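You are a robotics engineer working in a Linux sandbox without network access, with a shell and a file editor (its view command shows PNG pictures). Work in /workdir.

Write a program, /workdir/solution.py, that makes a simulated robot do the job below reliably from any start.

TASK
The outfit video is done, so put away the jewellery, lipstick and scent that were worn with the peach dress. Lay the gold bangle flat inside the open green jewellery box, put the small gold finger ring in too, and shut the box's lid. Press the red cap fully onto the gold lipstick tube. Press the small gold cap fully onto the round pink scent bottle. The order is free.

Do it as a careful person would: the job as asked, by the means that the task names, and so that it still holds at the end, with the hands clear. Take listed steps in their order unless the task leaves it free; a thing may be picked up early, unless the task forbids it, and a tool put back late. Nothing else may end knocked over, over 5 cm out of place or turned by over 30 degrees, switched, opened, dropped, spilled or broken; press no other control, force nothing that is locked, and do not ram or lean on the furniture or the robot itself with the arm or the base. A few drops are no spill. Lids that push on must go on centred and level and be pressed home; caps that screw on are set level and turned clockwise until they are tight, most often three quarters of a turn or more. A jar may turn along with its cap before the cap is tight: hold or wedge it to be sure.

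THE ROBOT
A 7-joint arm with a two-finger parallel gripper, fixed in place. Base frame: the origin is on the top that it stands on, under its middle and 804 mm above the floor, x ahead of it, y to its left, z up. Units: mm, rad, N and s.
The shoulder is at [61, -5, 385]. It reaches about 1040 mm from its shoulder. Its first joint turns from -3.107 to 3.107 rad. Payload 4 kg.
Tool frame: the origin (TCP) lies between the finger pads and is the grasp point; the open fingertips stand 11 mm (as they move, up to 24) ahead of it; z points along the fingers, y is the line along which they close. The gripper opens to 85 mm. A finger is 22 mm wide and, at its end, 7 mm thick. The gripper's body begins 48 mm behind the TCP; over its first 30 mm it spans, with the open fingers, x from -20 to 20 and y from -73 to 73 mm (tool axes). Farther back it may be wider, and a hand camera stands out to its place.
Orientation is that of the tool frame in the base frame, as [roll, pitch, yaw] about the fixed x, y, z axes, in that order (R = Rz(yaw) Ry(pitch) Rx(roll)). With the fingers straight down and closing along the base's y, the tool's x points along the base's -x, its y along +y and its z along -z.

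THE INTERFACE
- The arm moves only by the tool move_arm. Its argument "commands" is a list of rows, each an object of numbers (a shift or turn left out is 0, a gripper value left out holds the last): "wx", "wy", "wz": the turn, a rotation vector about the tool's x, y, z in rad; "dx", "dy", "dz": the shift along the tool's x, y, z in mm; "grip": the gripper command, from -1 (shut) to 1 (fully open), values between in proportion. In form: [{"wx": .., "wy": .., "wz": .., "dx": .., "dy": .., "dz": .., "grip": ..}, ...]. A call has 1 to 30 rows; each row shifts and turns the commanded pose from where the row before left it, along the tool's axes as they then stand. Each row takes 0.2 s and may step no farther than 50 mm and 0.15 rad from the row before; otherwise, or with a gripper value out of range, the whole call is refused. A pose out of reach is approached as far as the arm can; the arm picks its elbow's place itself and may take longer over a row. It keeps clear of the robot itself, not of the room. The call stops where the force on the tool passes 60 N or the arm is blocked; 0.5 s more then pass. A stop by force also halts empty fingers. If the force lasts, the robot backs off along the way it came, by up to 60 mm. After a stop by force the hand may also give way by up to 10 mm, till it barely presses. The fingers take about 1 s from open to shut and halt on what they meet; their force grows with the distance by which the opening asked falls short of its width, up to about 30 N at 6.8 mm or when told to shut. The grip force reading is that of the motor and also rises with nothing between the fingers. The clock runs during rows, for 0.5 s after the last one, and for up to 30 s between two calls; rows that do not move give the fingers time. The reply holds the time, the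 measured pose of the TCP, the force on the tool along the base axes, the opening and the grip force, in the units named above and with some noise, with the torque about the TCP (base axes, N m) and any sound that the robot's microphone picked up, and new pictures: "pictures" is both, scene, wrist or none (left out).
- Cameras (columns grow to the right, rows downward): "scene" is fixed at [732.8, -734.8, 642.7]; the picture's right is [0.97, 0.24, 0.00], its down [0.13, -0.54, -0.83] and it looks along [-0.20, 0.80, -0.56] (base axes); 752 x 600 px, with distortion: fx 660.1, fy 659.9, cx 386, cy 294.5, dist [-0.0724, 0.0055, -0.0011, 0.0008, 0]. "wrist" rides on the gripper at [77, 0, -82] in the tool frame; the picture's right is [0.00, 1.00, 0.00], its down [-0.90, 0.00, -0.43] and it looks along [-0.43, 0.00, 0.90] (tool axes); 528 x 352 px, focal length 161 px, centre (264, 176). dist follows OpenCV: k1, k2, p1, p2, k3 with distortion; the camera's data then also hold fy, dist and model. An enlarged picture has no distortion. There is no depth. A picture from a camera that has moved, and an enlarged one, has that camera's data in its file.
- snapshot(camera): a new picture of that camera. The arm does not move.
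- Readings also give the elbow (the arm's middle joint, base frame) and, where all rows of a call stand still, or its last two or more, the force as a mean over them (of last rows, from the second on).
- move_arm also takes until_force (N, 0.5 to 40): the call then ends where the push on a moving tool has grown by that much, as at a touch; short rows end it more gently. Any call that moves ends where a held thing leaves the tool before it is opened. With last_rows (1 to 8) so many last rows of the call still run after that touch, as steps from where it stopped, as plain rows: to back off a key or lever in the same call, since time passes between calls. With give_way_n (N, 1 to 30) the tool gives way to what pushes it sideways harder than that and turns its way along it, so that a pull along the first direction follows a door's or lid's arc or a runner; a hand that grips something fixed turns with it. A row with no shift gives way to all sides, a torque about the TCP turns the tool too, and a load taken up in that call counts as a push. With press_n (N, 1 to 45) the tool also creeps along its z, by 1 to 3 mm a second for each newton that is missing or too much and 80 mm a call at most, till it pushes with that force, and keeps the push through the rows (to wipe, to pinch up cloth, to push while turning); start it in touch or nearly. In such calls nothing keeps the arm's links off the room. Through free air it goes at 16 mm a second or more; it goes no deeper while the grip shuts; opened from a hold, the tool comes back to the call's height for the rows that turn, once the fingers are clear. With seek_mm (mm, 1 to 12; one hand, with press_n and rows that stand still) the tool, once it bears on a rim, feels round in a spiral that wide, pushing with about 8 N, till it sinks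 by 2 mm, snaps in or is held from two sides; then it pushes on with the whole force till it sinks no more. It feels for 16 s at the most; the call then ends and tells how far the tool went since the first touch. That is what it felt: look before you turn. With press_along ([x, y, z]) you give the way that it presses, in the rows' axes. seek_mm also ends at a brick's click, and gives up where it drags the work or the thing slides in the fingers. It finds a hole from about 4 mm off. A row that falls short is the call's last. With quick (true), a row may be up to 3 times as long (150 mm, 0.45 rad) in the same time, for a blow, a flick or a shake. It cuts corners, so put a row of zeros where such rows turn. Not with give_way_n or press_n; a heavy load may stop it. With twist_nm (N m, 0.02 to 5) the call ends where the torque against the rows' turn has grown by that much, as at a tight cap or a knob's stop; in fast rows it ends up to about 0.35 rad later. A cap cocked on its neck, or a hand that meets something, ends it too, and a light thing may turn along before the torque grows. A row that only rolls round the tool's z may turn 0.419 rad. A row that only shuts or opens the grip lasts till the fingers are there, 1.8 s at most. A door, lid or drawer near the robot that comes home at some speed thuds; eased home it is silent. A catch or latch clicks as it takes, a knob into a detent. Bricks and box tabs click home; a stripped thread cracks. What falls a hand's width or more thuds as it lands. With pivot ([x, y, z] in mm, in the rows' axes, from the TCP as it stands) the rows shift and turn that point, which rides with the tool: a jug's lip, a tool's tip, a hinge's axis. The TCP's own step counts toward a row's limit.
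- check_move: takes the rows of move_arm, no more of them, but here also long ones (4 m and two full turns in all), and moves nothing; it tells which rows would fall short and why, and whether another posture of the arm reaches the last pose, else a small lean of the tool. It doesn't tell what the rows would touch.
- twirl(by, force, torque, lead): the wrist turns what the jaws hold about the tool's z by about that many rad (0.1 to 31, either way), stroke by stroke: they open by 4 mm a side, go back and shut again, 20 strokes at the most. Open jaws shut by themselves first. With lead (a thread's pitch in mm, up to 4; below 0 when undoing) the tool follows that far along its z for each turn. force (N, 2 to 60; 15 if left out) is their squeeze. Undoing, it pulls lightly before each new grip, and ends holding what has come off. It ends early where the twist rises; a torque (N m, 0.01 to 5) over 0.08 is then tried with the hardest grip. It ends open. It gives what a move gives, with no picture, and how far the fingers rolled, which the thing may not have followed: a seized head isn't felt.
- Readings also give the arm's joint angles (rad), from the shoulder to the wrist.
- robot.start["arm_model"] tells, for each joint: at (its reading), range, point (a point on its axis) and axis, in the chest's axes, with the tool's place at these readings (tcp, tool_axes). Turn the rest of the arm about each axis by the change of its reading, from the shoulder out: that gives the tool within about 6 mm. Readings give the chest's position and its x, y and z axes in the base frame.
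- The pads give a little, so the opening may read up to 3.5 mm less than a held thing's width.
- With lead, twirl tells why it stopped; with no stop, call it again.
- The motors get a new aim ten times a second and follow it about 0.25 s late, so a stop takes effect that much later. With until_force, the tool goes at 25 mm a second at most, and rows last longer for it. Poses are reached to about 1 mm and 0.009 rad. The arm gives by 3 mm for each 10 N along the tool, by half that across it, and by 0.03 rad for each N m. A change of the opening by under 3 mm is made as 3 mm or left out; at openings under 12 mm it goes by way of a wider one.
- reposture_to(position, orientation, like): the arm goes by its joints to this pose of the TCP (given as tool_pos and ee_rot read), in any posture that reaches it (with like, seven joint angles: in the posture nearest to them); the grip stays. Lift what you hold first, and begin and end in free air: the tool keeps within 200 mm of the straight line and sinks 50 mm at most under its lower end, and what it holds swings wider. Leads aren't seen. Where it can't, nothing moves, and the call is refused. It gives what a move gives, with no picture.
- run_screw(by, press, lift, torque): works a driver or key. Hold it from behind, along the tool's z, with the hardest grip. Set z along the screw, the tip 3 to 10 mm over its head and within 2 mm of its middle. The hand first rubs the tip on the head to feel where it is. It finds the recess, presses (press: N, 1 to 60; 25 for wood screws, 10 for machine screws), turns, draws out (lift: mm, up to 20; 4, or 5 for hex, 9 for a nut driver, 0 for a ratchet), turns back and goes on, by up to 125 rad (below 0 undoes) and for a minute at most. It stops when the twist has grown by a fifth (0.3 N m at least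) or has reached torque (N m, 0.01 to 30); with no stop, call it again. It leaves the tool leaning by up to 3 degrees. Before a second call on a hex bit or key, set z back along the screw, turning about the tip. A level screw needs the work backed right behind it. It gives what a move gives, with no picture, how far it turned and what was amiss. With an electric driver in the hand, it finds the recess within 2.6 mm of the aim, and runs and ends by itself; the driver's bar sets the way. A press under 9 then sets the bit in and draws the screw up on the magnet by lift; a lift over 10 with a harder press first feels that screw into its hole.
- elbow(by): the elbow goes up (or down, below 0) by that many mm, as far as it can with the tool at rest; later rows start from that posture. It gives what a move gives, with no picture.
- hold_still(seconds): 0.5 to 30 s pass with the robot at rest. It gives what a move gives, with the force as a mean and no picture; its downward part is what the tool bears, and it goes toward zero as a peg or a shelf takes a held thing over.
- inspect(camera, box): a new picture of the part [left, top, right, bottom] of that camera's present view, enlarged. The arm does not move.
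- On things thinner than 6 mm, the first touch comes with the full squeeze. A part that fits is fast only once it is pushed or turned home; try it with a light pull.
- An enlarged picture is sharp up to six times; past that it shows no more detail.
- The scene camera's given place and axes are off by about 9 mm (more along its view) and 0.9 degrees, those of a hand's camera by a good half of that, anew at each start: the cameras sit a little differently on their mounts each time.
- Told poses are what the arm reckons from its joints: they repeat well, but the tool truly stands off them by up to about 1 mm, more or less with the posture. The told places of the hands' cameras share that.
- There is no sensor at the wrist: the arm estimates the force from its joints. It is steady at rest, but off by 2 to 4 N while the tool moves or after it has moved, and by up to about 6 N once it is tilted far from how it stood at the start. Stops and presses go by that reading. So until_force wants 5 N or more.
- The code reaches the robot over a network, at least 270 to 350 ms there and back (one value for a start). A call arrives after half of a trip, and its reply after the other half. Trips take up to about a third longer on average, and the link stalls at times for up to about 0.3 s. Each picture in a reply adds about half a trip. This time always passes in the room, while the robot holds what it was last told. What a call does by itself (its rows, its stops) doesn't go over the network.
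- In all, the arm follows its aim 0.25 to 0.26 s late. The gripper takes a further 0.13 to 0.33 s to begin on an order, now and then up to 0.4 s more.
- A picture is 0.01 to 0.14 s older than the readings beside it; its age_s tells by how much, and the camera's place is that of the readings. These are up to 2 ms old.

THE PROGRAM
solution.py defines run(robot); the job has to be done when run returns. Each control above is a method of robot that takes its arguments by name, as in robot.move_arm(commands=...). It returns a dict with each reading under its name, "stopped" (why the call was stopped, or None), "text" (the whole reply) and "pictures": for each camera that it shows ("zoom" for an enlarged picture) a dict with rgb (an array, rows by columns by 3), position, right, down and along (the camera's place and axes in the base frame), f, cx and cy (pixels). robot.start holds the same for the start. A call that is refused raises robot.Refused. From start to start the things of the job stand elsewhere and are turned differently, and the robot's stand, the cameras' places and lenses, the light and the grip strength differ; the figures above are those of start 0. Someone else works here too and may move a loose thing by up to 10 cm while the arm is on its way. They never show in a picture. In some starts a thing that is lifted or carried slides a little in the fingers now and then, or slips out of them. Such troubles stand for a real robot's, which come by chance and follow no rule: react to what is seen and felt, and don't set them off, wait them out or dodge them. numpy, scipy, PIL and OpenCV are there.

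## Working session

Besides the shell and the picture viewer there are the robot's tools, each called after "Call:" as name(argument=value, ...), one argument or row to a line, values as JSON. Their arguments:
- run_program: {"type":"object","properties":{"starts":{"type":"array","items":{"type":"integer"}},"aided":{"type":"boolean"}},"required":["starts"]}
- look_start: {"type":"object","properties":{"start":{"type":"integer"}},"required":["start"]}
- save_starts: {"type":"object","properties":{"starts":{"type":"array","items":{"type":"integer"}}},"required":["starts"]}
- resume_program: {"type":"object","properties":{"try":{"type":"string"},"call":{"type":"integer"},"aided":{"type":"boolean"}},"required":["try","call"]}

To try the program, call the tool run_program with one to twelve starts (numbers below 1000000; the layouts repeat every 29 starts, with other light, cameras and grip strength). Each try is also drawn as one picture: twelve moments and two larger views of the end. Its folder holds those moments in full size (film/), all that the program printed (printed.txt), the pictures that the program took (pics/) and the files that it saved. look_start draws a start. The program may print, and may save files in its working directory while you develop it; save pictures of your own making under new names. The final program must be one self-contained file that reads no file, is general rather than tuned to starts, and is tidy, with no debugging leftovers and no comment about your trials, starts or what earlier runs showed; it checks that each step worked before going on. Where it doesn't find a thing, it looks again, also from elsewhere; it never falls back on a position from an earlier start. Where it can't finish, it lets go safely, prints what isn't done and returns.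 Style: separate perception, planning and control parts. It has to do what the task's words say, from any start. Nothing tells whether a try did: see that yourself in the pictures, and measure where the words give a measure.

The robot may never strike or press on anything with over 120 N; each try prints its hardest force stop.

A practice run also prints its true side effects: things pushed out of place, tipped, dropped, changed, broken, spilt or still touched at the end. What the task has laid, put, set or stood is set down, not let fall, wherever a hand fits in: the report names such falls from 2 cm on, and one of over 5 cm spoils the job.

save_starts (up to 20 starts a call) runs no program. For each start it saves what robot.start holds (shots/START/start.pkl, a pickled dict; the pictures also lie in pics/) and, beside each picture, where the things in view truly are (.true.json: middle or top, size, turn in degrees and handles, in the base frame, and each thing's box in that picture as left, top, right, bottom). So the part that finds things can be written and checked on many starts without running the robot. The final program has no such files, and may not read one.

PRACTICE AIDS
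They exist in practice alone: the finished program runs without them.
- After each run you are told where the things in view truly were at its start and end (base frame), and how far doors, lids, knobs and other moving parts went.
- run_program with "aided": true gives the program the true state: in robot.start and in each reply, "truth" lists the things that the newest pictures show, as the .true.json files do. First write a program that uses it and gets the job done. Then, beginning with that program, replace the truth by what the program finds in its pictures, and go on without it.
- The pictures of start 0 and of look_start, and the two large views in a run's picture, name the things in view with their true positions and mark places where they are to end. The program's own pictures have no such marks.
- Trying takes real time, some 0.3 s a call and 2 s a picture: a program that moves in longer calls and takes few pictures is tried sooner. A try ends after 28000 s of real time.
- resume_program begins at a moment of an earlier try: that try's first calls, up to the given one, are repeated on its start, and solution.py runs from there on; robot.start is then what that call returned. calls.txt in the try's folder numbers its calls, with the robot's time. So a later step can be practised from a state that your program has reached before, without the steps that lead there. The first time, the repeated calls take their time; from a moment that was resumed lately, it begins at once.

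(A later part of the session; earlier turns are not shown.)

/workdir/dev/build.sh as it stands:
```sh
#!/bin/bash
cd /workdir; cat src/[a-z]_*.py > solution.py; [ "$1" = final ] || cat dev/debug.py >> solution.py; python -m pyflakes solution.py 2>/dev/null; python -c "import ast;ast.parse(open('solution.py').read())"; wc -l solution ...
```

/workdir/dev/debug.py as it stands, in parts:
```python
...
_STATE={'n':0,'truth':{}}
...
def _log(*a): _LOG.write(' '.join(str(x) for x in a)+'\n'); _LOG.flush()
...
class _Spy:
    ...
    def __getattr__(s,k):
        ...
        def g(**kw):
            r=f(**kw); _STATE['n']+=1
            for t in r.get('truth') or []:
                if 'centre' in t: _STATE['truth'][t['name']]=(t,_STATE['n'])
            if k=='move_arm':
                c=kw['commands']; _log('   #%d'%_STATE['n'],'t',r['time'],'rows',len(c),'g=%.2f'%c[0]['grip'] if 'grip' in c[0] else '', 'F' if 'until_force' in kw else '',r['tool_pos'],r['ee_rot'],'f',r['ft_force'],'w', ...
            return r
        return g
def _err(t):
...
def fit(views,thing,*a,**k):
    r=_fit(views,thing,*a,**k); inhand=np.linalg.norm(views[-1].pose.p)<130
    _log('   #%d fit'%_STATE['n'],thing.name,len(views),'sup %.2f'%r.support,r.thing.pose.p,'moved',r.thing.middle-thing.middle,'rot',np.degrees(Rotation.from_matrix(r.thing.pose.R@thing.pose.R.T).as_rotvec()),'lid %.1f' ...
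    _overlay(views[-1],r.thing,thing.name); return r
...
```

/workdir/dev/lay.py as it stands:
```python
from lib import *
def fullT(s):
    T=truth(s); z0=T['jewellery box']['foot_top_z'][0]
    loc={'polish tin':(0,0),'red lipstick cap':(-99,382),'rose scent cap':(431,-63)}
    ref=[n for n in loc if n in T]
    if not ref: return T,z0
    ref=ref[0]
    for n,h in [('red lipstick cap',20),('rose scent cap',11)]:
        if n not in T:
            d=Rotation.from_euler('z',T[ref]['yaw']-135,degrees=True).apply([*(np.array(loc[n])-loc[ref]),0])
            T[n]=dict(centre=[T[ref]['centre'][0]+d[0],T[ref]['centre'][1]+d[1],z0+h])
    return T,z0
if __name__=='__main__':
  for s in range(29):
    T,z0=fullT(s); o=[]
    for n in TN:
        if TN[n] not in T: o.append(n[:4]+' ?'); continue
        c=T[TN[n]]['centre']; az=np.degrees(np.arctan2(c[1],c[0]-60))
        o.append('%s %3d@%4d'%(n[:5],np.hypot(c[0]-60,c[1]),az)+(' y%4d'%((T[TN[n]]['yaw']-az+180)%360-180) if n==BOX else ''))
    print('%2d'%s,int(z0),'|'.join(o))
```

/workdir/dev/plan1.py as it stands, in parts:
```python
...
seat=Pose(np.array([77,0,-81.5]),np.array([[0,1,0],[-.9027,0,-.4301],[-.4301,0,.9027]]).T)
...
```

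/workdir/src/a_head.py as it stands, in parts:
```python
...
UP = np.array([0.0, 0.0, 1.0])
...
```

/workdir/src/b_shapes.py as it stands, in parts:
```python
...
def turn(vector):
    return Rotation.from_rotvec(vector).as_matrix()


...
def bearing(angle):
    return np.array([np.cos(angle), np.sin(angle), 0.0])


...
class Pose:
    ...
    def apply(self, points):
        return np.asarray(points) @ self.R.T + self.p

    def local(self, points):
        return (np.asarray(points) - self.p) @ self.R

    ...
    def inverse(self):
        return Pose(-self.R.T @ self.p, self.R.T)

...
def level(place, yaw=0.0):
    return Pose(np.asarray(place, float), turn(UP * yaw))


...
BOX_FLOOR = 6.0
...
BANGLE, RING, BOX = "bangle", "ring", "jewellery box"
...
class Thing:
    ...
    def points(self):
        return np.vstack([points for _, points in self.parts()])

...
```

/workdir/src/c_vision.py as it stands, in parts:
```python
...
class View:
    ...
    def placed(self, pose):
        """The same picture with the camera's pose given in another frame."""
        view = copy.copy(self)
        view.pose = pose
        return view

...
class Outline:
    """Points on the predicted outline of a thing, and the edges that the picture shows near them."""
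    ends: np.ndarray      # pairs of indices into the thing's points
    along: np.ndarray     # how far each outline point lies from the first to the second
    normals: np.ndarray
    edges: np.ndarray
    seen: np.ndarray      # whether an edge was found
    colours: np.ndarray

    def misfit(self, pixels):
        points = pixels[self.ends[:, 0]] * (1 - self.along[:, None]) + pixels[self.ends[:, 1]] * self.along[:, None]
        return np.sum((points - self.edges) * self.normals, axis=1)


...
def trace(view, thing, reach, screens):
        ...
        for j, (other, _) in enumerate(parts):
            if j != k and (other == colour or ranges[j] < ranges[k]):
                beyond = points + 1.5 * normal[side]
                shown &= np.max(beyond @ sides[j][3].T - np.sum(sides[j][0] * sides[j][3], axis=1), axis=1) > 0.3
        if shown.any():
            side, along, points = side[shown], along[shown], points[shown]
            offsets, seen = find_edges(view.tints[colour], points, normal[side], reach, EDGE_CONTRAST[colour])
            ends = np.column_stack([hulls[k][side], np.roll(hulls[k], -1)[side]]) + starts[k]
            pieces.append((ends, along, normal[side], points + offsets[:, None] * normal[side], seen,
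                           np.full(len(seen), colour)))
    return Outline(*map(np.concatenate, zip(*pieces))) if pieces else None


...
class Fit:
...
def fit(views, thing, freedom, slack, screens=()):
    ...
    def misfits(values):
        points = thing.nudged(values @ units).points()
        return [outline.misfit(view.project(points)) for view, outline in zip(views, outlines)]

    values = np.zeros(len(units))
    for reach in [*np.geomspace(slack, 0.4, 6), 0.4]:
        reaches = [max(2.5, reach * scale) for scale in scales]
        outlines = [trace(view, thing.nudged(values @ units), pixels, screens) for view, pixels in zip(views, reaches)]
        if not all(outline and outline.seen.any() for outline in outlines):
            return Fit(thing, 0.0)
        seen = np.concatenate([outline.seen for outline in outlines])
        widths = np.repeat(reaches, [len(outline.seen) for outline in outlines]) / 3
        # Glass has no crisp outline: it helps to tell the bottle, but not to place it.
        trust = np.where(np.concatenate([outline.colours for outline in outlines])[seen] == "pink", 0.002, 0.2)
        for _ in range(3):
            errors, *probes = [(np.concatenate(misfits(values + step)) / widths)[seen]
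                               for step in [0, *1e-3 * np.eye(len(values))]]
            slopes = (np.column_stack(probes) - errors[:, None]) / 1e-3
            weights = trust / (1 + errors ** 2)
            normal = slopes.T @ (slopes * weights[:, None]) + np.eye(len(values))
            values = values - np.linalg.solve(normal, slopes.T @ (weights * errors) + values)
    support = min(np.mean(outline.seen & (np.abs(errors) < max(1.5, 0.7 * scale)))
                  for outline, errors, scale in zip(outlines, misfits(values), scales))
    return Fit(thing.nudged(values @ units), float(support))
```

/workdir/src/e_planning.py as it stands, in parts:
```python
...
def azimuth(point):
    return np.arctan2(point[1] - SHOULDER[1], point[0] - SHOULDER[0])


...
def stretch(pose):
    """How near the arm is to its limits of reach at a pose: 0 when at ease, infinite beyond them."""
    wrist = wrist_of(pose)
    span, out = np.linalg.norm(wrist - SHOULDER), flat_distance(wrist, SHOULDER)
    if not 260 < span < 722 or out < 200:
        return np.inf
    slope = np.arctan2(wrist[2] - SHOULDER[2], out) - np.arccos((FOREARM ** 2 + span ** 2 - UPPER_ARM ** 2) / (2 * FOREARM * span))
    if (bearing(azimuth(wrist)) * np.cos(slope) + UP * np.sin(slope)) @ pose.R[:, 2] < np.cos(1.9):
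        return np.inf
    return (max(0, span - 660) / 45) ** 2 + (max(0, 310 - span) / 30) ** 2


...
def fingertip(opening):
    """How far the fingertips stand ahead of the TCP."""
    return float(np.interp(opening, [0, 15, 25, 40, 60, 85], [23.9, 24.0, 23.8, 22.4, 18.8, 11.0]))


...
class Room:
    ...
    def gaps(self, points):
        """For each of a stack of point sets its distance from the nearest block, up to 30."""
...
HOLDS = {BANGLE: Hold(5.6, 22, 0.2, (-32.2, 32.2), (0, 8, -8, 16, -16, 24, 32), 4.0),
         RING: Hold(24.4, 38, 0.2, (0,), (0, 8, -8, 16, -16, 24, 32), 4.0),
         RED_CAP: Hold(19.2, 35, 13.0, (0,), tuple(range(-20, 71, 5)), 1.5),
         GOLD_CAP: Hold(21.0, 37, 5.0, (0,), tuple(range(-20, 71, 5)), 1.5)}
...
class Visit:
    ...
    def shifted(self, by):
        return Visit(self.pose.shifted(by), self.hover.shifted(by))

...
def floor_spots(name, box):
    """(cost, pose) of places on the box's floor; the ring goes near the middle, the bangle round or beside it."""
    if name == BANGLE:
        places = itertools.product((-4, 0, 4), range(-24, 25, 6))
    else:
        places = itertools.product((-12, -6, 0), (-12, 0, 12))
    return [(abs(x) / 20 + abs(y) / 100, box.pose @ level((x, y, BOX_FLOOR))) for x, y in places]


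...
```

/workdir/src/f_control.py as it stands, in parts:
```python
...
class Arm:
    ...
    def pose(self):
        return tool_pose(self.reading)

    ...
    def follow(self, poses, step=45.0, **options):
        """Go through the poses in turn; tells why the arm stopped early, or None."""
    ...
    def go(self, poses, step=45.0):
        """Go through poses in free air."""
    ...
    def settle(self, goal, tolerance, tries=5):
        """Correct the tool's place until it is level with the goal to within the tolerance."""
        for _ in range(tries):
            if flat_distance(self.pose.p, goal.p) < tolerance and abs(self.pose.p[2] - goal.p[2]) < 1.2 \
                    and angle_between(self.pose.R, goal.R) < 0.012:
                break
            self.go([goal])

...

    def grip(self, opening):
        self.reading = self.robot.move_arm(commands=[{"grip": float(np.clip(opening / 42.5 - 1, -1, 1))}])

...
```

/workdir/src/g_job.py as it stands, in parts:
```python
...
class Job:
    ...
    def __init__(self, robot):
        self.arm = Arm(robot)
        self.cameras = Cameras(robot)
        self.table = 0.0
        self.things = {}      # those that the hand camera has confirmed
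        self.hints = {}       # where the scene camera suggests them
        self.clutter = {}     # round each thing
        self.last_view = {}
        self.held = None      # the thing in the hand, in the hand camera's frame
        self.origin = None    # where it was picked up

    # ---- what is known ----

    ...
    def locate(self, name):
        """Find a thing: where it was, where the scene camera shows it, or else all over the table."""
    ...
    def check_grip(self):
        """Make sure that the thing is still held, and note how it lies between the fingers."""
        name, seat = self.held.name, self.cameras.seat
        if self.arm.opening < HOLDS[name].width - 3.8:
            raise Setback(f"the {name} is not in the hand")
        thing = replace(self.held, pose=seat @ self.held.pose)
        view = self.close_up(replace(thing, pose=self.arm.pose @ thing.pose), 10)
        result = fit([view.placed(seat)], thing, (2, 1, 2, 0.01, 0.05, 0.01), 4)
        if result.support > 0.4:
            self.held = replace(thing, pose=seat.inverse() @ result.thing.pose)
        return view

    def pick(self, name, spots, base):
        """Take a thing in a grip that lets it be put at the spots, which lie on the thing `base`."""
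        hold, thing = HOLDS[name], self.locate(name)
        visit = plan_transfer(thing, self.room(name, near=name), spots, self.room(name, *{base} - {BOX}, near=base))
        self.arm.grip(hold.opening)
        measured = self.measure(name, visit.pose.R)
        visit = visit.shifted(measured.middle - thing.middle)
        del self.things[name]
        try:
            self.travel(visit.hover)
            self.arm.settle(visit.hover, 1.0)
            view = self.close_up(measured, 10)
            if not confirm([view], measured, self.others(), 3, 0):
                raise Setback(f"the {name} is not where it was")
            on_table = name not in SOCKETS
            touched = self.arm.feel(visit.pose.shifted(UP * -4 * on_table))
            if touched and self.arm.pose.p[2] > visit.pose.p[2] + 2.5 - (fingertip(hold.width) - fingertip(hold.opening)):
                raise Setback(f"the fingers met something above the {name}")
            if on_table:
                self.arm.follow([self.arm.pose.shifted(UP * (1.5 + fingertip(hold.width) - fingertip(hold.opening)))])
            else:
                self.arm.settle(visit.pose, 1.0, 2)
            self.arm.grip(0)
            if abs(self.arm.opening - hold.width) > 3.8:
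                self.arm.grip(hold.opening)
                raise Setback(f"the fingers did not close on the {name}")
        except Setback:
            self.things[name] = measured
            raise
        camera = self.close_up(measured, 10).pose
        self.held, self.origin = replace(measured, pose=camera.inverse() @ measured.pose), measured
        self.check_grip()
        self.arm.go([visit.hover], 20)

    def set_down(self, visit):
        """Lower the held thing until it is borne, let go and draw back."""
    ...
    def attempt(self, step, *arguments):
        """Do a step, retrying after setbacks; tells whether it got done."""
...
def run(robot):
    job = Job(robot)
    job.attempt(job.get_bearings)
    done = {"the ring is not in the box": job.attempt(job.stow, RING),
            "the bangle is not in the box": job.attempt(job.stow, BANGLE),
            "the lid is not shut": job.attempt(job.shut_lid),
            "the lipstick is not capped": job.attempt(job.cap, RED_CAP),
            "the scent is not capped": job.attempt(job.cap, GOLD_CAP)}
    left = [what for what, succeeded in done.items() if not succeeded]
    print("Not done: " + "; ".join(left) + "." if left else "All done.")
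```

```bash
cd /workdir && awk '/> cap red cap #277/,/> cap gold/' runs/009_start0/log.txt | cut -c1-200 | head -90
```

```text
> cap red cap #277 cpu 29
> pick red cap lipstick #277 cpu 29
> locate red cap #277 cpu 29
   #278 t 457.2 rows 19   [337.1, 234.0, 263.6] [3.142, 0.169, 0.705] f [0.1, -1.2, -0.4] w 30.4 q [ 1.8 -2.2 -1.6  2.1]  
   #279 detect red cap [(0.6, [311.0, 210.0, 16.0])]
   #280 fit red cap 1 sup 0.99 [311.58 211.72  -4.11] moved [ 0.08 -0.21 -0.28] rot [0. 0. 0.]  ERR [ 0.58 -0.28 -0.51] tilt 0
   plan plan_placing [321.56 288.1   61.58] twist -0.05 tilt 0 span 389 cost 0.00
   plan plan_transfer [311.58 211.72  32.8 ] twist 0.09 tilt 0 span 332 
   #281 t 459.4 rows 1 g=-0.18  [337.2, 233.9, 263.5] [3.142, 0.171, 0.705] f [0.0, -1.1, -0.2] w 35.6 q [ 1.8 -2.2 -1.6  2.1]  
> measure red cap #281 cpu 29
   #282 t 462.2 rows 10   [260.4, 211.7, 124.7] [3.135, 0.004, 0.785] f [-0.6, 0.4, -0.1] w 35.6 q [ 2.3 -1.7 -1.2  1.7]  
   #284 t 464.9 rows 7   [309.8, 160.9, 124.6] [3.141, -0.002, 0.785] f [-1.0, -0.1, 0.2] w 35.6 q [ 2.3 -1.7 -1.2  1.9]  
   #285 fit red cap 2 sup 0.86 [311.51 211.9   -3.7 ] moved [0.58 0.15 0.41] rot [0. 0. 0.]  ERR [ 0.51 -0.1  -0.1 ] tilt 0
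   #286 t 467.1 rows 5   [311.5, 212.5, 87.5] [-3.141, 0.002, 0.786] f [-1.1, -0.2, -0.1] w 35.6 q [ 2.2 -1.6 -1.2  1.8]  
   #287 fit red cap 1 sup 1.00 [311.41 212.11  -3.7 ] moved [0.04 0.06 0.  ] rot [0. 0. 0.]  ERR [ 0.41  0.11 -0.1 ] tilt 0
   #288 t 470.5 rows 11  F [311.7, 212.3, 33.8] [-3.141, 0.0, 0.786] f [-0.2, -0.6, -0.4] w 35.6 q [ 2.2 -1.5 -1.2  1.8]  
   #289 t 472.1 rows 1 g=-1.00  [311.6, 212.0, 33.6] [-3.135, -0.005, 0.786] f [0.3, -1.0, 0.4] w 19.1 q [ 2.2 -1.5 -1.2  1.8]  
   #291 fit red cap 1 sup 0.75 [-1.78 -0.01 38.79] moved [-1.07 -0.25  1.16] rot [-0.06  2.17 -0.  ]  INHAND
   #292 t 474.3 rows 3   [311.3, 211.9, 87.7] [-3.141, -0.002, 0.785] f [-0.7, 0.3, -0.2] w 19.1 q [ 2.2 -1.6 -1.2  1.8]  
   plan plan_placing [323.95 290.05  63.38] twist -0.04 tilt 2 span 402 cost 0.04
> measure lipstick #292 cpu 29
   #293 t 476.7 rows 8   [273.3, 290.1, 142.2] [-3.133, 0.04, 0.785] f [-0.9, -0.8, -1.0] w 19.1 q [ 2.1 -1.9 -1.3  1.8]  
   #295 t 479.3 rows 7   [322.9, 239.0, 141.4] [-3.138, 0.033, 0.784] f [0.0, -0.1, 0.1] w 19.1 q [ 2.1 -1.9 -1.3  2. ]  
   #296 fit lipstick 2 sup 0.95 [321.3  288.7   -3.32] moved [ 0.35 -0.02  0.51] rot [0. 0. 0.]  ERR [ 0.3   0.7  -0.52] tilt 0
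   #297 fit red cap 1 sup 0.83 [-1.85 -0.06 38.99] moved [-0.18 -0.02  0.21] rot [ 0.08  0.33 -0.01]  INHAND
   plan plan_placing [323.9  290.86  64.07] twist -0.04 tilt 2 span 405 cost 0.03
   #298 t 482.0 rows 5   [323.8, 291.6, 103.2] [-3.137, 0.031, 0.786] f [0.5, -0.1, -0.7] w 19.1 q [ 2.  -1.8 -1.3  1.9]  
   #299 fit red cap 1 sup 0.45 [-1.78 -0.09 38.92] moved [ 0.02 -0.   -0.07] rot [ 0.09  0.17 -0.01]  INHAND
   #300 t 483.4 rows 1   [322.0, 289.1, 83.9] [-3.138, 0.033, 0.786] f [-0.8, 0.0, -0.7] w 19.1 q [ 2.  -1.7 -1.2  1.9]  
   #301 t 484.4 rows 1   [322.6, 290.7, 84.2] [-3.138, 0.031, 0.784] f [-0.4, -0.6, -0.7] w 19.1 q [ 2.  -1.7 -1.2  1.9]  
   #302 t 485.6 rows 1   [322.8, 290.1, 84.9] [-3.135, 0.037, 0.793] f [0.0, -0.9, -0.1] w 19.1 q [ 2.  -1.7 -1.2  1.9]  
   #303 t 486.5 rows 1   [321.5, 289.5, 83.8] [-3.138, 0.032, 0.785] f [0.2, -0.6, 0.0] w 19.1 q [ 2.  -1.7 -1.2  1.9]  
   #304 t 487.5 rows 1   [322.4, 290.9, 84.6] [-3.136, 0.032, 0.784] f [-0.9, -0.5, -0.9] w 19.1 q [ 2.  -1.7 -1.2  1.9]  
> press #304 cpu 30
   #305 t 488.5 rows 1   [322.6, 289.9, 82.7] [-3.138, 0.032, 0.784] f [-1.1, -1.0, -1.1] w 19.1 q [ 2.  -1.7 -1.2  1.9]  
   #306 t 489.5 rows 1   [322.8, 289.8, 81.8] [-3.129, 0.026, 0.784] f [-0.4, -0.8, -0.1] w 19.1 q [ 2.  -1.7 -1.2  1.9]  
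   #307 t 490.4 rows 1   [321.7, 289.6, 79.4] [-3.137, 0.031, 0.794] f [-0.4, 0.0, 0.9] w 19.1 q [ 2.  -1.7 -1.2  1.9]  
   #308 t 491.4 rows 1   [323.1, 290.5, 78.4] [-3.137, 0.031, 0.784] f [-0.9, 0.0, 2.5] w 19.1 q [ 2.  -1.7 -1.2  1.9]  
   #309 t 492.4 rows 1   [322.5, 289.9, 78.4] [-3.138, 0.031, 0.785] f [-0.1, 0.0, 4.5] w 19.1 q [ 2.  -1.7 -1.2  1.9]  
   #310 t 493.4 rows 1   [322.0, 290.0, 78.3] [-3.138, 0.031, 0.784] f [0.1, -0.7, 7.1] w 19.1 q [ 2.  -1.7 -1.2  1.9]  
< press rim
   #311 t 494.4 rows 1   [321.6, 289.7, 82.8] [-3.138, 0.031, 0.784] f [0.1, 0.5, -0.6] w 19.1 q [ 2.  -1.7 -1.2  1.9]  
   #312 t 495.3 rows 1   [322.2, 290.0, 86.2] [-3.137, 0.031, 0.784] f [0.1, -0.5, -1.6] w 19.1 q [ 2.  -1.7 -1.2  1.9]  
   #313 t 496.3 rows 1   [323.1, 290.6, 83.9] [-3.138, 0.031, 0.784] f [-0.3, -0.8, -0.5] w 19.1 q [ 2.  -1.7 -1.2  1.9]  
> press #313 cpu 30
   #314 t 497.3 rows 1   [323.2, 290.4, 83.0] [-3.138, 0.031, 0.784] f [-1.2, 0.1, -0.8] w 19.1 q [ 2.  -1.7 -1.2  1.9]  
   #315 t 498.2 rows 1   [322.3, 290.7, 80.9] [-3.138, 0.031, 0.794] f [-0.7, -0.2, -0.6] w 19.1 q [ 2.  -1.7 -1.2  1.9]  
   #316 t 499.2 rows 1   [323.2, 290.6, 79.6] [-3.138, 0.031, 0.784] f [-0.9, -0.7, -0.2] w 19.1 q [ 2.  -1.7 -1.2  1.9]  
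   #317 t 500.2 rows 1   [322.3, 290.6, 78.7] [-3.138, 0.031, 0.784] f [0.1, -0.7, 0.6] w 19.1 q [ 2.  -1.7 -1.2  1.9]  
   #318 t 501.2 rows 1   [323.2, 290.8, 78.5] [-3.138, 0.033, 0.784] f [-1.7, -1.1, 4.1] w 19.1 q [ 2.  -1.7 -1.2  1.9]  
   #319 t 502.2 rows 1   [323.2, 290.5, 78.3] [-3.136, 0.033, 0.784] f [-1.2, -1.0, 6.7] w 19.1 q [ 2.  -1.7 -1.2  1.9]  
< press rim
   #320 t 503.1 rows 1   [322.5, 289.7, 82.7] [-3.136, 0.031, 0.784] f [-0.3, -0.8, -1.8] w 19.1 q [ 2.  -1.7 -1.2  1.9]  
   #321 t 504.1 rows 1   [323.4, 291.3, 86.1] [-3.138, 0.031, 0.784] f [-1.5, -1.9, -0.6] w 19.1 q [ 2.  -1.7 -1.2  1.9]  
   #322 t 505.1 rows 1   [321.7, 288.9, 84.7] [-3.138, 0.031, 0.784] f [0.1, -1.1, -1.2] w 19.1 q [ 2.  -1.7 -1.2  1.9]  
   #323 t 506.1 rows 1   [321.4, 289.1, 83.6] [-3.136, 0.031, 0.792] f [-1.0, -0.1, -0.5] w 19.1 q [ 2.  -1.7 -1.2  1.9]  
   #324 t 507.1 rows 1   [322.4, 290.4, 84.9] [-3.139, 0.031, 0.784] f [-1.1, -0.3, -0.6] w 19.1 q [ 2.  -1.7 -1.2  1.9]  
   #325 t 508.0 rows 1   [321.7, 288.8, 83.9] [-3.135, 0.032, 0.785] f [-0.7, 0.0, -0.2] w 19.1 q [ 2.  -1.7 -1.2  1.9]  
   #326 t 509.0 rows 1   [322.6, 290.4, 83.8] [-3.138, 0.032, 0.784] f [0.0, -0.1, -0.3] w 19.1 q [ 2.  -1.7 -1.2  1.9]  
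> press #326 cpu 30
   #327 t 510.0 rows 1   [322.0, 288.9, 82.5] [-3.13, 0.026, 0.792] f [-0.7, -0.1, 0.3] w 19.1 q [ 2.  -1.7 -1.2  1.9]  
   #328 t 511.0 rows 1   [321.4, 289.8, 80.5] [-3.138, 0.032, 0.785] f [-0.5, -1.1, 0.2] w 19.1 q [ 2.  -1.7 -1.2  1.9]  
   #329 t 512.0 rows 1   [321.9, 289.4, 79.3] [-3.136, 0.032, 0.783] f [0.1, -0.5, -0.1] w 19.1 q [ 2.  -1.7 -1.2  1.9]  
   #330 t 512.9 rows 1   [321.6, 289.5, 78.1] [-3.136, 0.032, 0.783] f [-0.2, 0.2, -0.9] w 19.1 q [ 2.  -1.7 -1.2  1.9]  
   #331 t 513.9 rows 1   [321.8, 289.4, 75.5] [-3.137, 0.033, 0.793] f [0.6, -0.4, 0.0] w 19.1 q [ 2.  -1.7 -1.2  1.9]  
   #332 t 514.9 rows 1   [321.7, 289.7, 73.1] [3.142, 0.024, 0.783] f [0.0, -1.0, -0.1] w 19.1 q [ 2.  -1.7 -1.2  1.9]  
   #333 t 515.9 rows 1   [321.9, 289.5, 69.8] [-3.137, 0.033, 0.784] f [0.1, 0.2, 0.1] w 19.1 q [ 2.  -1.7 -1.2  1.9]  
   #334 t 516.9 rows 1   [322.2, 289.4, 67.6] [-3.137, 0.032, 0.785] f [0.4, -0.2, 0.0] w 19.1 q [ 2.  -1.7 -1.2  1.9]  
   #335 t 517.9 rows 1   [322.1, 289.5, 64.2] [-3.136, 0.032, 0.794] f [-0.4, -0.9, -0.6] w 19.1 q [ 2.  -1.7 -1.2  1.9]  
   #336 t 518.8 rows 1   [322.1, 289.6, 63.5] [-3.138, 0.031, 0.783] f [1.3, -2.1, 2.9] w 19.1 q [ 2.  -1.7 -1.2  1.9]  
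   #337 t 519.8 rows 1   [321.8, 289.8, 63.4] [-3.138, 0.03, 0.784] f [1.5, -1.2, 4.2] w 19.1 q [ 2.  -1.7 -1.2  1.9]  
   #338 t 520.8 rows 1   [321.8, 289.7, 63.0] [-3.136, 0.03, 0.784] f [0.6, -0.5, 7.4] w 19.1 q [ 2.  -1.7 -1.2  1.9]  
   #339 t 521.8 rows 1   [322.2, 289.9, 62.2] [-3.136, 0.028, 0.784] f [-0.7, 0.7, 8.2] w 19.1 q [ 2.  -1.7 -1.2  1.9] snap 
< press home
   #340 t 522.7 rows 1   [322.1, 289.7, 62.3] [-3.136, 0.026, 0.784] f [-0.3, 1.2, 5.2] w 19.1 q [ 2.  -1.7 -1.2  1.9]  
   #341 t 524.8 rows 1 g=-0.36  [322.0, 289.6, 62.6] [-3.136, 0.028, 0.783] f [-0.4, 0.3, -0.3] w 27.1 q [ 2.  -1.7 -1.2  1.9]  
   #342 t 526.2 rows 3   [321.3, 288.9, 104.0] [-3.136, 0.026, 0.792] f [-0.5, 0.6, -0.9] w 27.1 q [ 2.  -1.8 -1.2  1.9]  
   #343 t 527.2 rows 1   [322.1, 290.3, 108.2] [-3.131, 0.035, 0.784] f [0.0, -0.3, -0.7] w 27.1 q [ 2.  -1.8 -1.3  1.9]  
> cap gold cap #343 cpu 30
```

```bash
cd /workdir && python - <<'E'
import re
def sub(f,a,b,n=1):
    s=open(f).read(); assert s.count(a)>=1,(f,a); open(f,'w').write(s.replace(a,b,n))
# singularity
sub('src/e_planning.py','''    if (bearing(azimuth(wrist)) * np.cos(slope) + UP * np.sin(slope)) @ pose.R[:, 2] < np.cos(1.9):
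        return np.inf
    return (max(0, span - 660) / 45) ** 2 + (max(0, 310 - span) / 30) ** 2
''','''    along, under = (pose.R[:, 2] @ (bearing(azimuth(wrist)) * np.cos(a) + UP * np.sin(a)) for a in (slope, slope - np.pi / 2))
    # A wrist that straightens may flip over, and then has less room to turn.
    if along < np.cos(1.9) or under < 0.15:
        return np.inf
    return (max(0, span - 660) / 45) ** 2 + (max(0, 310 - span) / 30) ** 2 + (max(0, 0.5 - under) / 0.25) ** 2
''')
sub('src/c_vision.py','''    support = min(np.mean(outline.seen & (np.abs(errors) < max(1.5, 0.7 * scale)))
                  for outline, errors, scale in zip(outlines, misfits(values), scales))
''','''    support = min(np.average(outline.seen & (np.abs(errors) < max(1.5, 0.7 * scale)), weights=outline.trust)
                  for outline, errors, scale in zip(outlines, misfits(values), scales))
''')
sub('src/c_vision.py','''        # Glass has no crisp outline: it helps to tell the bottle, but not to place it.
        trust = np.where(np.concatenate([outline.colours for outline in outlines])[seen] == "pink", 0.002, 0.2)
''','''        trust = np.concatenate([outline.trust for outline in outlines])[seen]
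''')
sub('src/c_vision.py','''    colours: np.ndarray

    def misfit''','''    trust: np.ndarray

    def misfit''')
sub('src/c_vision.py','''            pieces.append((ends, along, normal[side], points + offsets[:, None] * normal[side], seen,
                           np.full(len(seen), colour)))
''','''            # Glass has no crisp outline: its colour tells the bottle, but only the neck places it.
            trust = np.full(len(seen), 0.002 if colour == "pink" else 0.2)
            pieces.append((ends, along, normal[side], points + offsets[:, None] * normal[side], seen, trust))
''')
sub('src/g_job.py','''            if on_table:
                self.arm.follow([self.arm.pose.shifted(UP * (1.5 + fingertip(hold.width) - fingertip(hold.opening)))])
            else:
                self.arm.settle(visit.pose, 1.0, 2)
''','''            if not on_table:
                self.arm.settle(visit.pose, 1.0, 2)
''')
sub('src/g_job.py','''    done = {"the ring is not in the box": job.attempt(job.stow, RING),
            "the bangle is not in the box": job.attempt(job.stow, BANGLE),
''','''    done = {"the bangle is not in the box": job.attempt(job.stow, BANGLE),
            "the ring is not in the box": job.attempt(job.stow, RING),
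''')
sub('src/g_job.py','''        hold, thing = HOLDS[name], self.locate(name)
''','''        hold, thing = HOLDS[name], self.locate(name)
        self.arm.raise_elbow()
''')
sub('src/f_control.py','''    def grip(self, opening):''','''    def raise_elbow(self):
        """Bring the elbow back over the arm's line, which the planning takes for granted."""
        self.reading = self.robot.elbow(by=100)

    def grip(self, opening):''')
# differential in-hand pose
sub('src/g_job.py','''        result = fit([view.placed(seat)], thing, (2, 1, 2, 0.01, 0.05, 0.01), 4)
        if result.support > 0.4:
            self.held = replace(thing, pose=seat.inverse() @ result.thing.pose)
        return view
''','''        if self.grip_look is None:
            thing = fit([view.placed(seat)], thing, (0, 2), 3).thing
        result = fit([view.placed(seat)], self.grip_look or thing, (2, 1, 2, 0.01, 0.05, 0.01), 4)
        if self.grip_look is None:
            self.grip_look = result.thing
        elif result.support > 0.4 and np.abs(result.thing.points() - self.grip_look.points()).max() > 0.8:
            thing = replace(thing, pose=result.thing.pose @ self.grip_look.pose.inverse() @ thing.pose)
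            self.grip_look = result.thing
        self.held = replace(thing, pose=seat.inverse() @ thing.pose)
        return view
''')
sub('src/g_job.py','''        self.check_grip()
        self.arm.go([visit.hover], 20)

    def set_down''','''        self.grip_look = None
        self.check_grip()
        self.arm.go([visit.hover], 20)

    def set_down''')
sub('src/g_job.py','''        self.origin = None    # where it was picked up
''','''        self.origin = None    # where it was picked up
        self.grip_look = None
''')
sub('dev/debug.py',"np.round(r['joint angles'],1)[[3,4,5,6]]","np.round(r['joint angles'],1)")
sub('dev/debug.py',"            if k=='move_arm':\n                c=kw['commands'];","            if k in('move_arm','elbow','reposture_to','hold_still'):\n                c=kw.get('commands',[{}]);")
sub('dev/debug.py',"'rows',len(c),","'rows',len(c) if k=='move_arm' else k,")
sub('dev/debug.py',"""                if 'centre' in t: _STATE['truth'][t['name']]=(t,_STATE['n'])
""","""                if 'centre' in t:
                    o=_STATE['truth'].get(t['name'])
                    if o and (np.linalg.norm(np.subtract(o[0]['centre'],t['centre']))>2.5 or abs(o[0].get('tilt',0)-t.get('tilt',0))>3): _log('   #%d TRUTH'%_STATE['n'],t['name'],o[0]['centre'],'(#%d)'%o[1],'->',t['centre'],'tilt',t.get('tilt'))
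                    _STATE['truth'][t['name']]=(t,_STATE['n'])
""")
E
dev/build.sh; cat dev/plan1.py; export OMP_NUM_THREADS=1; timeout 500 python dev/plan1.py "[0,4,7,11,12,15,18,22]" 2>&1 | cut -c1-250
```

```text
1492 solution.py
from lay import *
import time
seat=Pose(np.array([77,0,-81.5]),np.array([[0,1,0],[-.9027,0,-.4301],[-.4301,0,.9027]]).T)
for s in eval(sys.argv[1]):
    T,z0=fullT(s); th={n:true_thing(T,n,z0) for n in TN if TN[n] in T}; t0=time.time(); o=[]
    oth=lambda *x:[t for n,t in th.items() if n not in x]
    d=lambda v:'%4.1f/%2d'%(twist_of(v.pose),np.degrees(np.arccos(min(1,-v.pose.R[2,2]))))
    for n in (RING,BANGLE,BOX,RED_CAP,GOLD_CAP):
        if n not in th: continue
        try:
            if n==BOX:
                P=plan_closing(th[BOX],Room.among(z0,oth(BOX))); o.append('lid '+d(Visit(P[1],0))+d(Visit(P[-1],0))); th[BOX]=replace(th[BOX],lid=0); continue
            base=SOCKETS[n].base if n in SOCKETS else None
            spots=floor_spots(n,th[BOX]) if not base else [(0,th[base].pose.shifted(UP*SOCKETS[n].home))]
            r1=Room.among(z0,oth(n)); r2=Room.among(z0,oth(n,base)); v=plan_transfer(th[n],r1,spots,r2)
            grip=th[n].pose.inverse()@v.pose; c,w=plan_placing(n,grip,spots,r2); body=carried_body(n,grip)
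            plan_route(v.hover,twist_of(v.hover),w.hover,body,Room.among(z0,oth(n)))
            o.append('%s %s g%2d > %s g%2d'%(n[:4],d(v),r1.gaps(v.pose.apply(hand_points(HOLDS[n].opening))),d(w),r2.gaps(w.pose.apply(body))))
            th[n]=Thing(n,w.pose@grip.inverse())
        except Setback as e: o.append(n+' FAIL '+str(e))
    print('%2d'%s,' | '.join(o),'%.0fs'%(time.time()-t0))
 0 ring  0.0/ 0 g30 > -2.3/ 0 g12 | bang  0.3/ 0 g30 > -2.3/ 0 g 1 | lid  0.6/25 0.9/ 0 | red   0.1/15 g27 > -0.0/15 g30 | gold -0.3/24 g12 >  0.6/24 g30 5s
 4 ring  0.6/ 0 g17 >  0.9/ 0 g12 | bangle FAIL there is no clear way for the hand | lid  1.3/25 0.9/ 0 | red  -0.2/ 9 g17 > -0.0/ 9 g30 | gold -0.4/34 g30 >  0.1/34 g30 5s
 7 ring -0.0/ 0 g30 > -2.4/ 0 g12 | bang  0.0/ 0 g30 > -2.4/ 0 g 1 | lid  0.5/25 0.7/ 8 | red  -0.1/15 g30 > -0.0/15 g24 | gold -1.0/29 g30 > -0.1/29 g30 4s
11 ring -1.8/ 8 g25 >  0.0/ 7 g15 | bang  1.2/15 g30 > -0.1/15 g 3 | lid  0.4/ 0 0.3/ 0 3s
12 ring -0.1/ 0 g30 >  1.6/ 0 g12 | bang  2.0/15 g30 >  1.2/15 g 3 | lid -1.0/25-1.6/ 0 | red   0.0/20 g30 >  0.0/20 g14 | gold  1.1/50 g30 >  0.1/50 g30 5s
15 ring -0.8/15 g 3 >  0.8/15 g12 | bang -0.3/15 g18 >  0.8/15 g 3 | lid -1.6/25-2.0/ 0 | red   0.0/39 g30 > -1.1/39 g30 | gold  0.0/20 g30 > -0.0/20 g30 6s
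18 ring  0.1/ 8 g30 > -1.6/ 8 g 7 | bang -0.6/ 8 g30 > -1.8/ 8 g 5 | lid  0.6/25 0.9/ 8 | red  -0.4/20 g12 >  0.0/20 g30 | gold  0.1/29 g30 >  0.1/29 g30 4s
22 ring  1.1/ 0 g18 >  2.6/ 0 g 9 | bang -1.5/ 8 g30 >  2.2/ 8 g 1 | lid -0.2/25-0.3/ 0 | red   0.0/20 g30 > -0.0/20 g29 | gold -0.9/50 g30 >  0.0/50 g30 5s
```

```bash
cd /workdir && python - <<'E'
def sub(f,a,b,n=1):
    s=open(f).read(); assert s.count(a)>=1,(f,a); open(f,'w').write(s.replace(a,b,n))
sub('src/e_planning.py','''    """(cost, pose) of places on the box's floor; the ring goes near the middle, the bangle round or beside it."""
    if name == BANGLE:
        places = itertools.product((-4, 0, 4), range(-24, 25, 6))
    else:
        places = itertools.product((-12, -6, 0), (-12, 0, 12))
    return [(abs(x) / 20 + abs(y) / 100, box.pose @ level((x, y, BOX_FLOOR))) for x, y in places]
''','''    """(cost, pose) of places on the box's floor for the bangle or the ring."""
    if name == BANGLE:
        places = itertools.product((-3, 0, 3), range(-27, 28, 9))
    else:
        places = itertools.product((-18, -12, -6, 0), range(-24, 25, 6))
    return [(abs(x) / 40 + abs(y) / 300, box.pose @ level((x, y, BOX_FLOOR))) for x, y in places]
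''')
sub('dev/plan1.py','(RING,BANGLE,BOX','(BANGLE,RING,BOX')
sub('dev/plan1.py',"d(w),r2.gaps(w.pose.apply(body))))","d(w),r2.gaps(w.pose.apply(body)))+(str(th[BOX].pose.local((w.pose@grip.inverse()).p)[:2].round().astype(int)) if not base else ''))")
E
dev/build.sh; export OMP_NUM_THREADS=1; (timeout 500 python dev/plan1.py "range(0,29,2)" > /tmp/p1 2>&1 & timeout 500 python dev/plan1.py "range(1,29,2)" > /tmp/p2 2>&1; wait); sort -n /tmp/p1 /tmp/p2 | cut -c1-250
```

```text
1492 solution.py
 0 bang -0.1/ 0 g30 > -2.1/ 0 g10[  0 -18] | ring  0.0/ 0 g30 > -1.8/ 0 g 2[  0 -18] | lid  0.6/25 0.9/ 0 | red   0.1/15 g27 > -0.0/15 g30 | gold -0.3/24 g12 >  0.6/24 g30 5s
 1 bang  0.1/ 0 g30 >  0.4/ 0 g10[  0 -18] | ring  0.1/ 0 g30 > -0.4/ 0 g 2[  0 -18] | lid  0.1/ 0 0.1/ 0 | red  -0.1/15 g30 >  0.1/15 g30 | gold -1.0/34 g30 >  0.0/34 g30 4s
 2 bang -0.0/ 0 g30 > -1.6/ 0 g10[  0 -18] | ring  0.0/ 0 g30 > -1.4/ 0 g 2[  0 -18] | lid  0.8/25 1.3/ 0 | red   0.1/15 g18 > -0.1/15 g16 | gold -0.6/34 g11 >  0.9/34 g30 5s
 3 bang  0.3/15 g30 > -0.8/15 g 7[-3 18] | ring -0.0/15 g30 > -0.8/15 g 1[ 0 18] | lid  1.0/25 2.0/17 | red  -0.1/20 g14 >  0.0/20 g30 | gold -1.3/39 g30 >  0.1/39 g30 4s
 4 bang -2.2/15 g17 >  0.8/15 g10[  0 -18] | ring  0.6/ 0 g17 >  0.4/ 0 g 2[  0 -18] | lid  1.3/25 0.9/ 0 | red  -0.2/ 9 g17 > -0.0/ 9 g30 | gold -0.4/34 g30 >  0.1/34 g30 7s
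 5 bang -0.1/ 0 g30 > -2.2/ 0 g10[  0 -18] | ring -0.1/ 0 g30 > -1.9/ 0 g 2[  0 -18] | lid  0.5/ 8 0.7/ 0 | red   0.1/15 g28 > -0.1/15 g30 | gold  0.0/24 g 8 > -0.6/24 g30 5s
 6 bang -0.5/ 0 g30 > -1.8/ 0 g10[  0 -18] | ring  0.1/ 0 g23 > -1.5/ 0 g 2[  0 -18] | lid  0.7/25 1.1/ 0 | red   0.1/15 g30 > -0.1/15 g30 | gold -0.0/29 g30 > -0.1/29 g30 5s
 7 bang  0.1/ 0 g30 > -2.2/ 0 g10[  0 -18] | ring -0.0/ 0 g30 > -1.9/ 0 g 2[  0 -18] | lid  0.5/25 0.7/ 8 | red  -0.1/15 g30 > -0.0/15 g24 | gold -1.0/29 g30 > -0.1/29 g30 5s
 8 bang -1.0/ 0 g30 > -0.2/ 0 g10[ 0 18] | ring  0.0/ 8 g30 >  0.6/ 7 g 1[ 0 18] | lid  0.1/ 8 0.1/ 0 | red   0.0/39 g30 > -0.1/39 g30 | gold  0.0/20 g30 > -0.0/20 g30 5s
 9 bang -1.3/ 0 g30 > -0.7/ 0 g10[  0 -18] | ring -0.1/ 0 g30 > -0.5/ 0 g 2[  0 -18] | lid  1.6/25 2.2/ 0 | red  -0.0/15 g30 > -0.0/15 g30 | gold -0.3/34 g30 > -0.1/34 g30 6s
10 bang -1.1/ 0 g30 > -1.2/ 0 g10[  0 -18] | ring -0.1/ 0 g19 > -0.9/ 0 g 2[  0 -18] | lid  1.2/25 1.8/ 0 | red  -0.0/15 g30 >  0.1/15 g30 | gold -0.3/39 g14 >  0.1/39 g30 5s
11 bang  0.7/ 8 g30 > -0.0/ 8 g10[ 0 18] | ring -1.8/ 8 g25 >  0.3/ 8 g 2[-6 18] | lid  0.4/ 0 0.3/ 0 4s
12 bang  1.2/ 0 g30 >  1.4/ 0 g10[ 0 18] | ring -0.1/ 0 g30 >  1.1/ 0 g 2[ 0 18] | lid -1.0/25-1.6/ 0 | red   0.0/20 g30 >  0.0/20 g14 | gold  1.1/50 g30 >  0.1/50 g30 6s
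13 bang  0.1/ 0 g30 >  0.1/ 0 g10[  0 -18] | ring -0.1/ 0 g30 >  0.3/ 0 g 2[  0 -18] | lid -0.3/ 8-0.2/ 0 | red   0.1/15 g30 > -0.0/15 g30 | gold  0.7/34 g30 > -0.1/34 g30 4s
14 bang  0.1/23 g21 > -2.2/23 g 7[ -3 -18] | ring  1.0/ 0 g22 >  1.1/ 0 g 1[  0 -18] | lid  1.5/25 1.1/ 0 | red  -0.1/20 g30 >  0.0/20 g30 | gold  0.1/15 g30 >  0.2/15 g30 6s
15 bang -0.9/ 0 g26 >  0.9/ 0 g10[ 0 18] | ring -0.8/15 g 3 >  1.1/15 g 2[-6 18] | lid -1.6/25-2.0/ 0 | red   0.0/39 g30 > -1.1/39 g30 | gold  0.0/20 g30 > -0.0/20 g30 4s
16 bang  0.2/ 8 g30 >  2.6/ 7 g 2[-3 -9] | ring FAIL the hand cannot take the ring as it lies | lid -0.5/25-0.8/ 8 | red  -0.1/20 g30 > -0.1/20 g30 | gold  0.1/15 g30 > -0.0/15 g30 3s
17 bang  0.5/ 0 g30 >  1.6/ 0 g10[ 0 18] | ring -0.1/ 0 g30 >  1.3/ 0 g 2[ 0 18] | lid -0.9/25-1.3/ 0 | red  -0.0/15 g30 > -0.1/15 g30 | gold  0.0/34 g30 > -0.8/34 g30 5s
18 bang  2.5/15 g30 > -1.5/15 g 7[-3 18] | ring  0.1/15 g30 > -1.5/15 g 1[ 0 18] | lid  0.6/25 0.9/ 8 | red  -0.4/20 g12 >  0.0/20 g30 | gold  0.1/29 g30 >  0.1/29 g30 4s
19 bang -0.1/ 0 g30 >  2.0/ 0 g10[  0 -18] | ring  0.1/ 8 g30 >  0.9/ 8 g 1[  0 -18] | lid -0.9/25-1.4/ 0 | red   0.7/20 g10 >  0.0/19 g30 | gold  0.0/24 g30 > -1.4/24 g30 5s
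20 bangle FAIL the hand cannot take the bangle as it lies | ring FAIL the hand cannot take the ring as it lies | lid  0.3/25 0.6/ 8 | red   0.1/20 g14 > -0.4/20 g15 | gold  0.1/15 g21 > -0.1/15 g30 1s
21 bang  0.1/ 8 g30 > -2.6/ 7 g 2[ -3 -27] | ring FAIL the hand cannot take the ring as it lies | lid  0.2/25 0.4/ 8 | red   0.8/20 g 9 > -0.0/20 g30 | gold -0.9/34 g30 >  0.0/34 g30 3s
22 bang  1.0/ 0 g30 >  2.6/ 0 g 7[ 0 27] | ring FAIL the hand cannot take the ring as it lies | lid -0.2/25-0.3/ 0 | red   0.0/20 g30 > -0.0/20 g29 | gold -0.9/50 g30 >  0.0/50 g30 6s
23 bang -1.4/ 0 g30 > -0.4/ 0 g10[  0 -18] | ring  0.0/ 0 g30 > -0.2/ 0 g 2[  0 -18] | lid -0.9/ 8-0.7/ 0 | red   0.1/ 9 g30 > -0.1/ 9 g30 | gold -0.0/29 g30 >  1.4/29 g30 6s
24 bang -0.6/ 8 g30 > -2.5/ 8 g 5[ 3 -9] | ring  0.1/ 8 g21 > -2.0/ 8 g 1[  0 -12] | lid  0.2/17 0.2/ 0 | red   0.1/15 g30 >  0.0/15 g30 | gold -0.6/34 g30 >  0.2/34 g30 6s
25 bang  0.1/ 8 g21 >  0.5/ 8 g10[ 0 18] | ring  0.0/ 0 g30 >  0.4/ 0 g 2[ 0 18] | lid  1.2/ 8 0.8/ 0 | red   0.1/15 g30 >  0.1/15 g23 | gold  0.0/24 g30 >  1.4/24 g30 4s
26 bang -0.1/ 8 g30 >  0.5/ 8 g10[ 0 18] | ring  0.3/ 8 g20 >  0.8/ 8 g 2[-6 18] | lid  1.2/ 8 0.8/ 0 | red   0.1/15 g30 >  0.0/15 g30 | gold -1.0/39 g30 >  0.1/39 g30 4s
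27 bang  1.1/ 0 g30 > -0.8/ 0 g10[ 0 18] | ring -0.0/ 0 g30 > -0.0/ 0 g 2[ 0 18] | lid -0.8/ 8-0.5/ 0 | red  -0.1/ 9 g30 >  0.1/ 9 g30 | gold -0.3/34 g23 >  0.5/34 g30 5s
28 bang -0.0/ 8 g30 >  2.6/ 8 g 5[ 3 27] | ring FAIL the hand cannot take the ring as it lies | lid -0.1/25-0.1/ 8 3s
```

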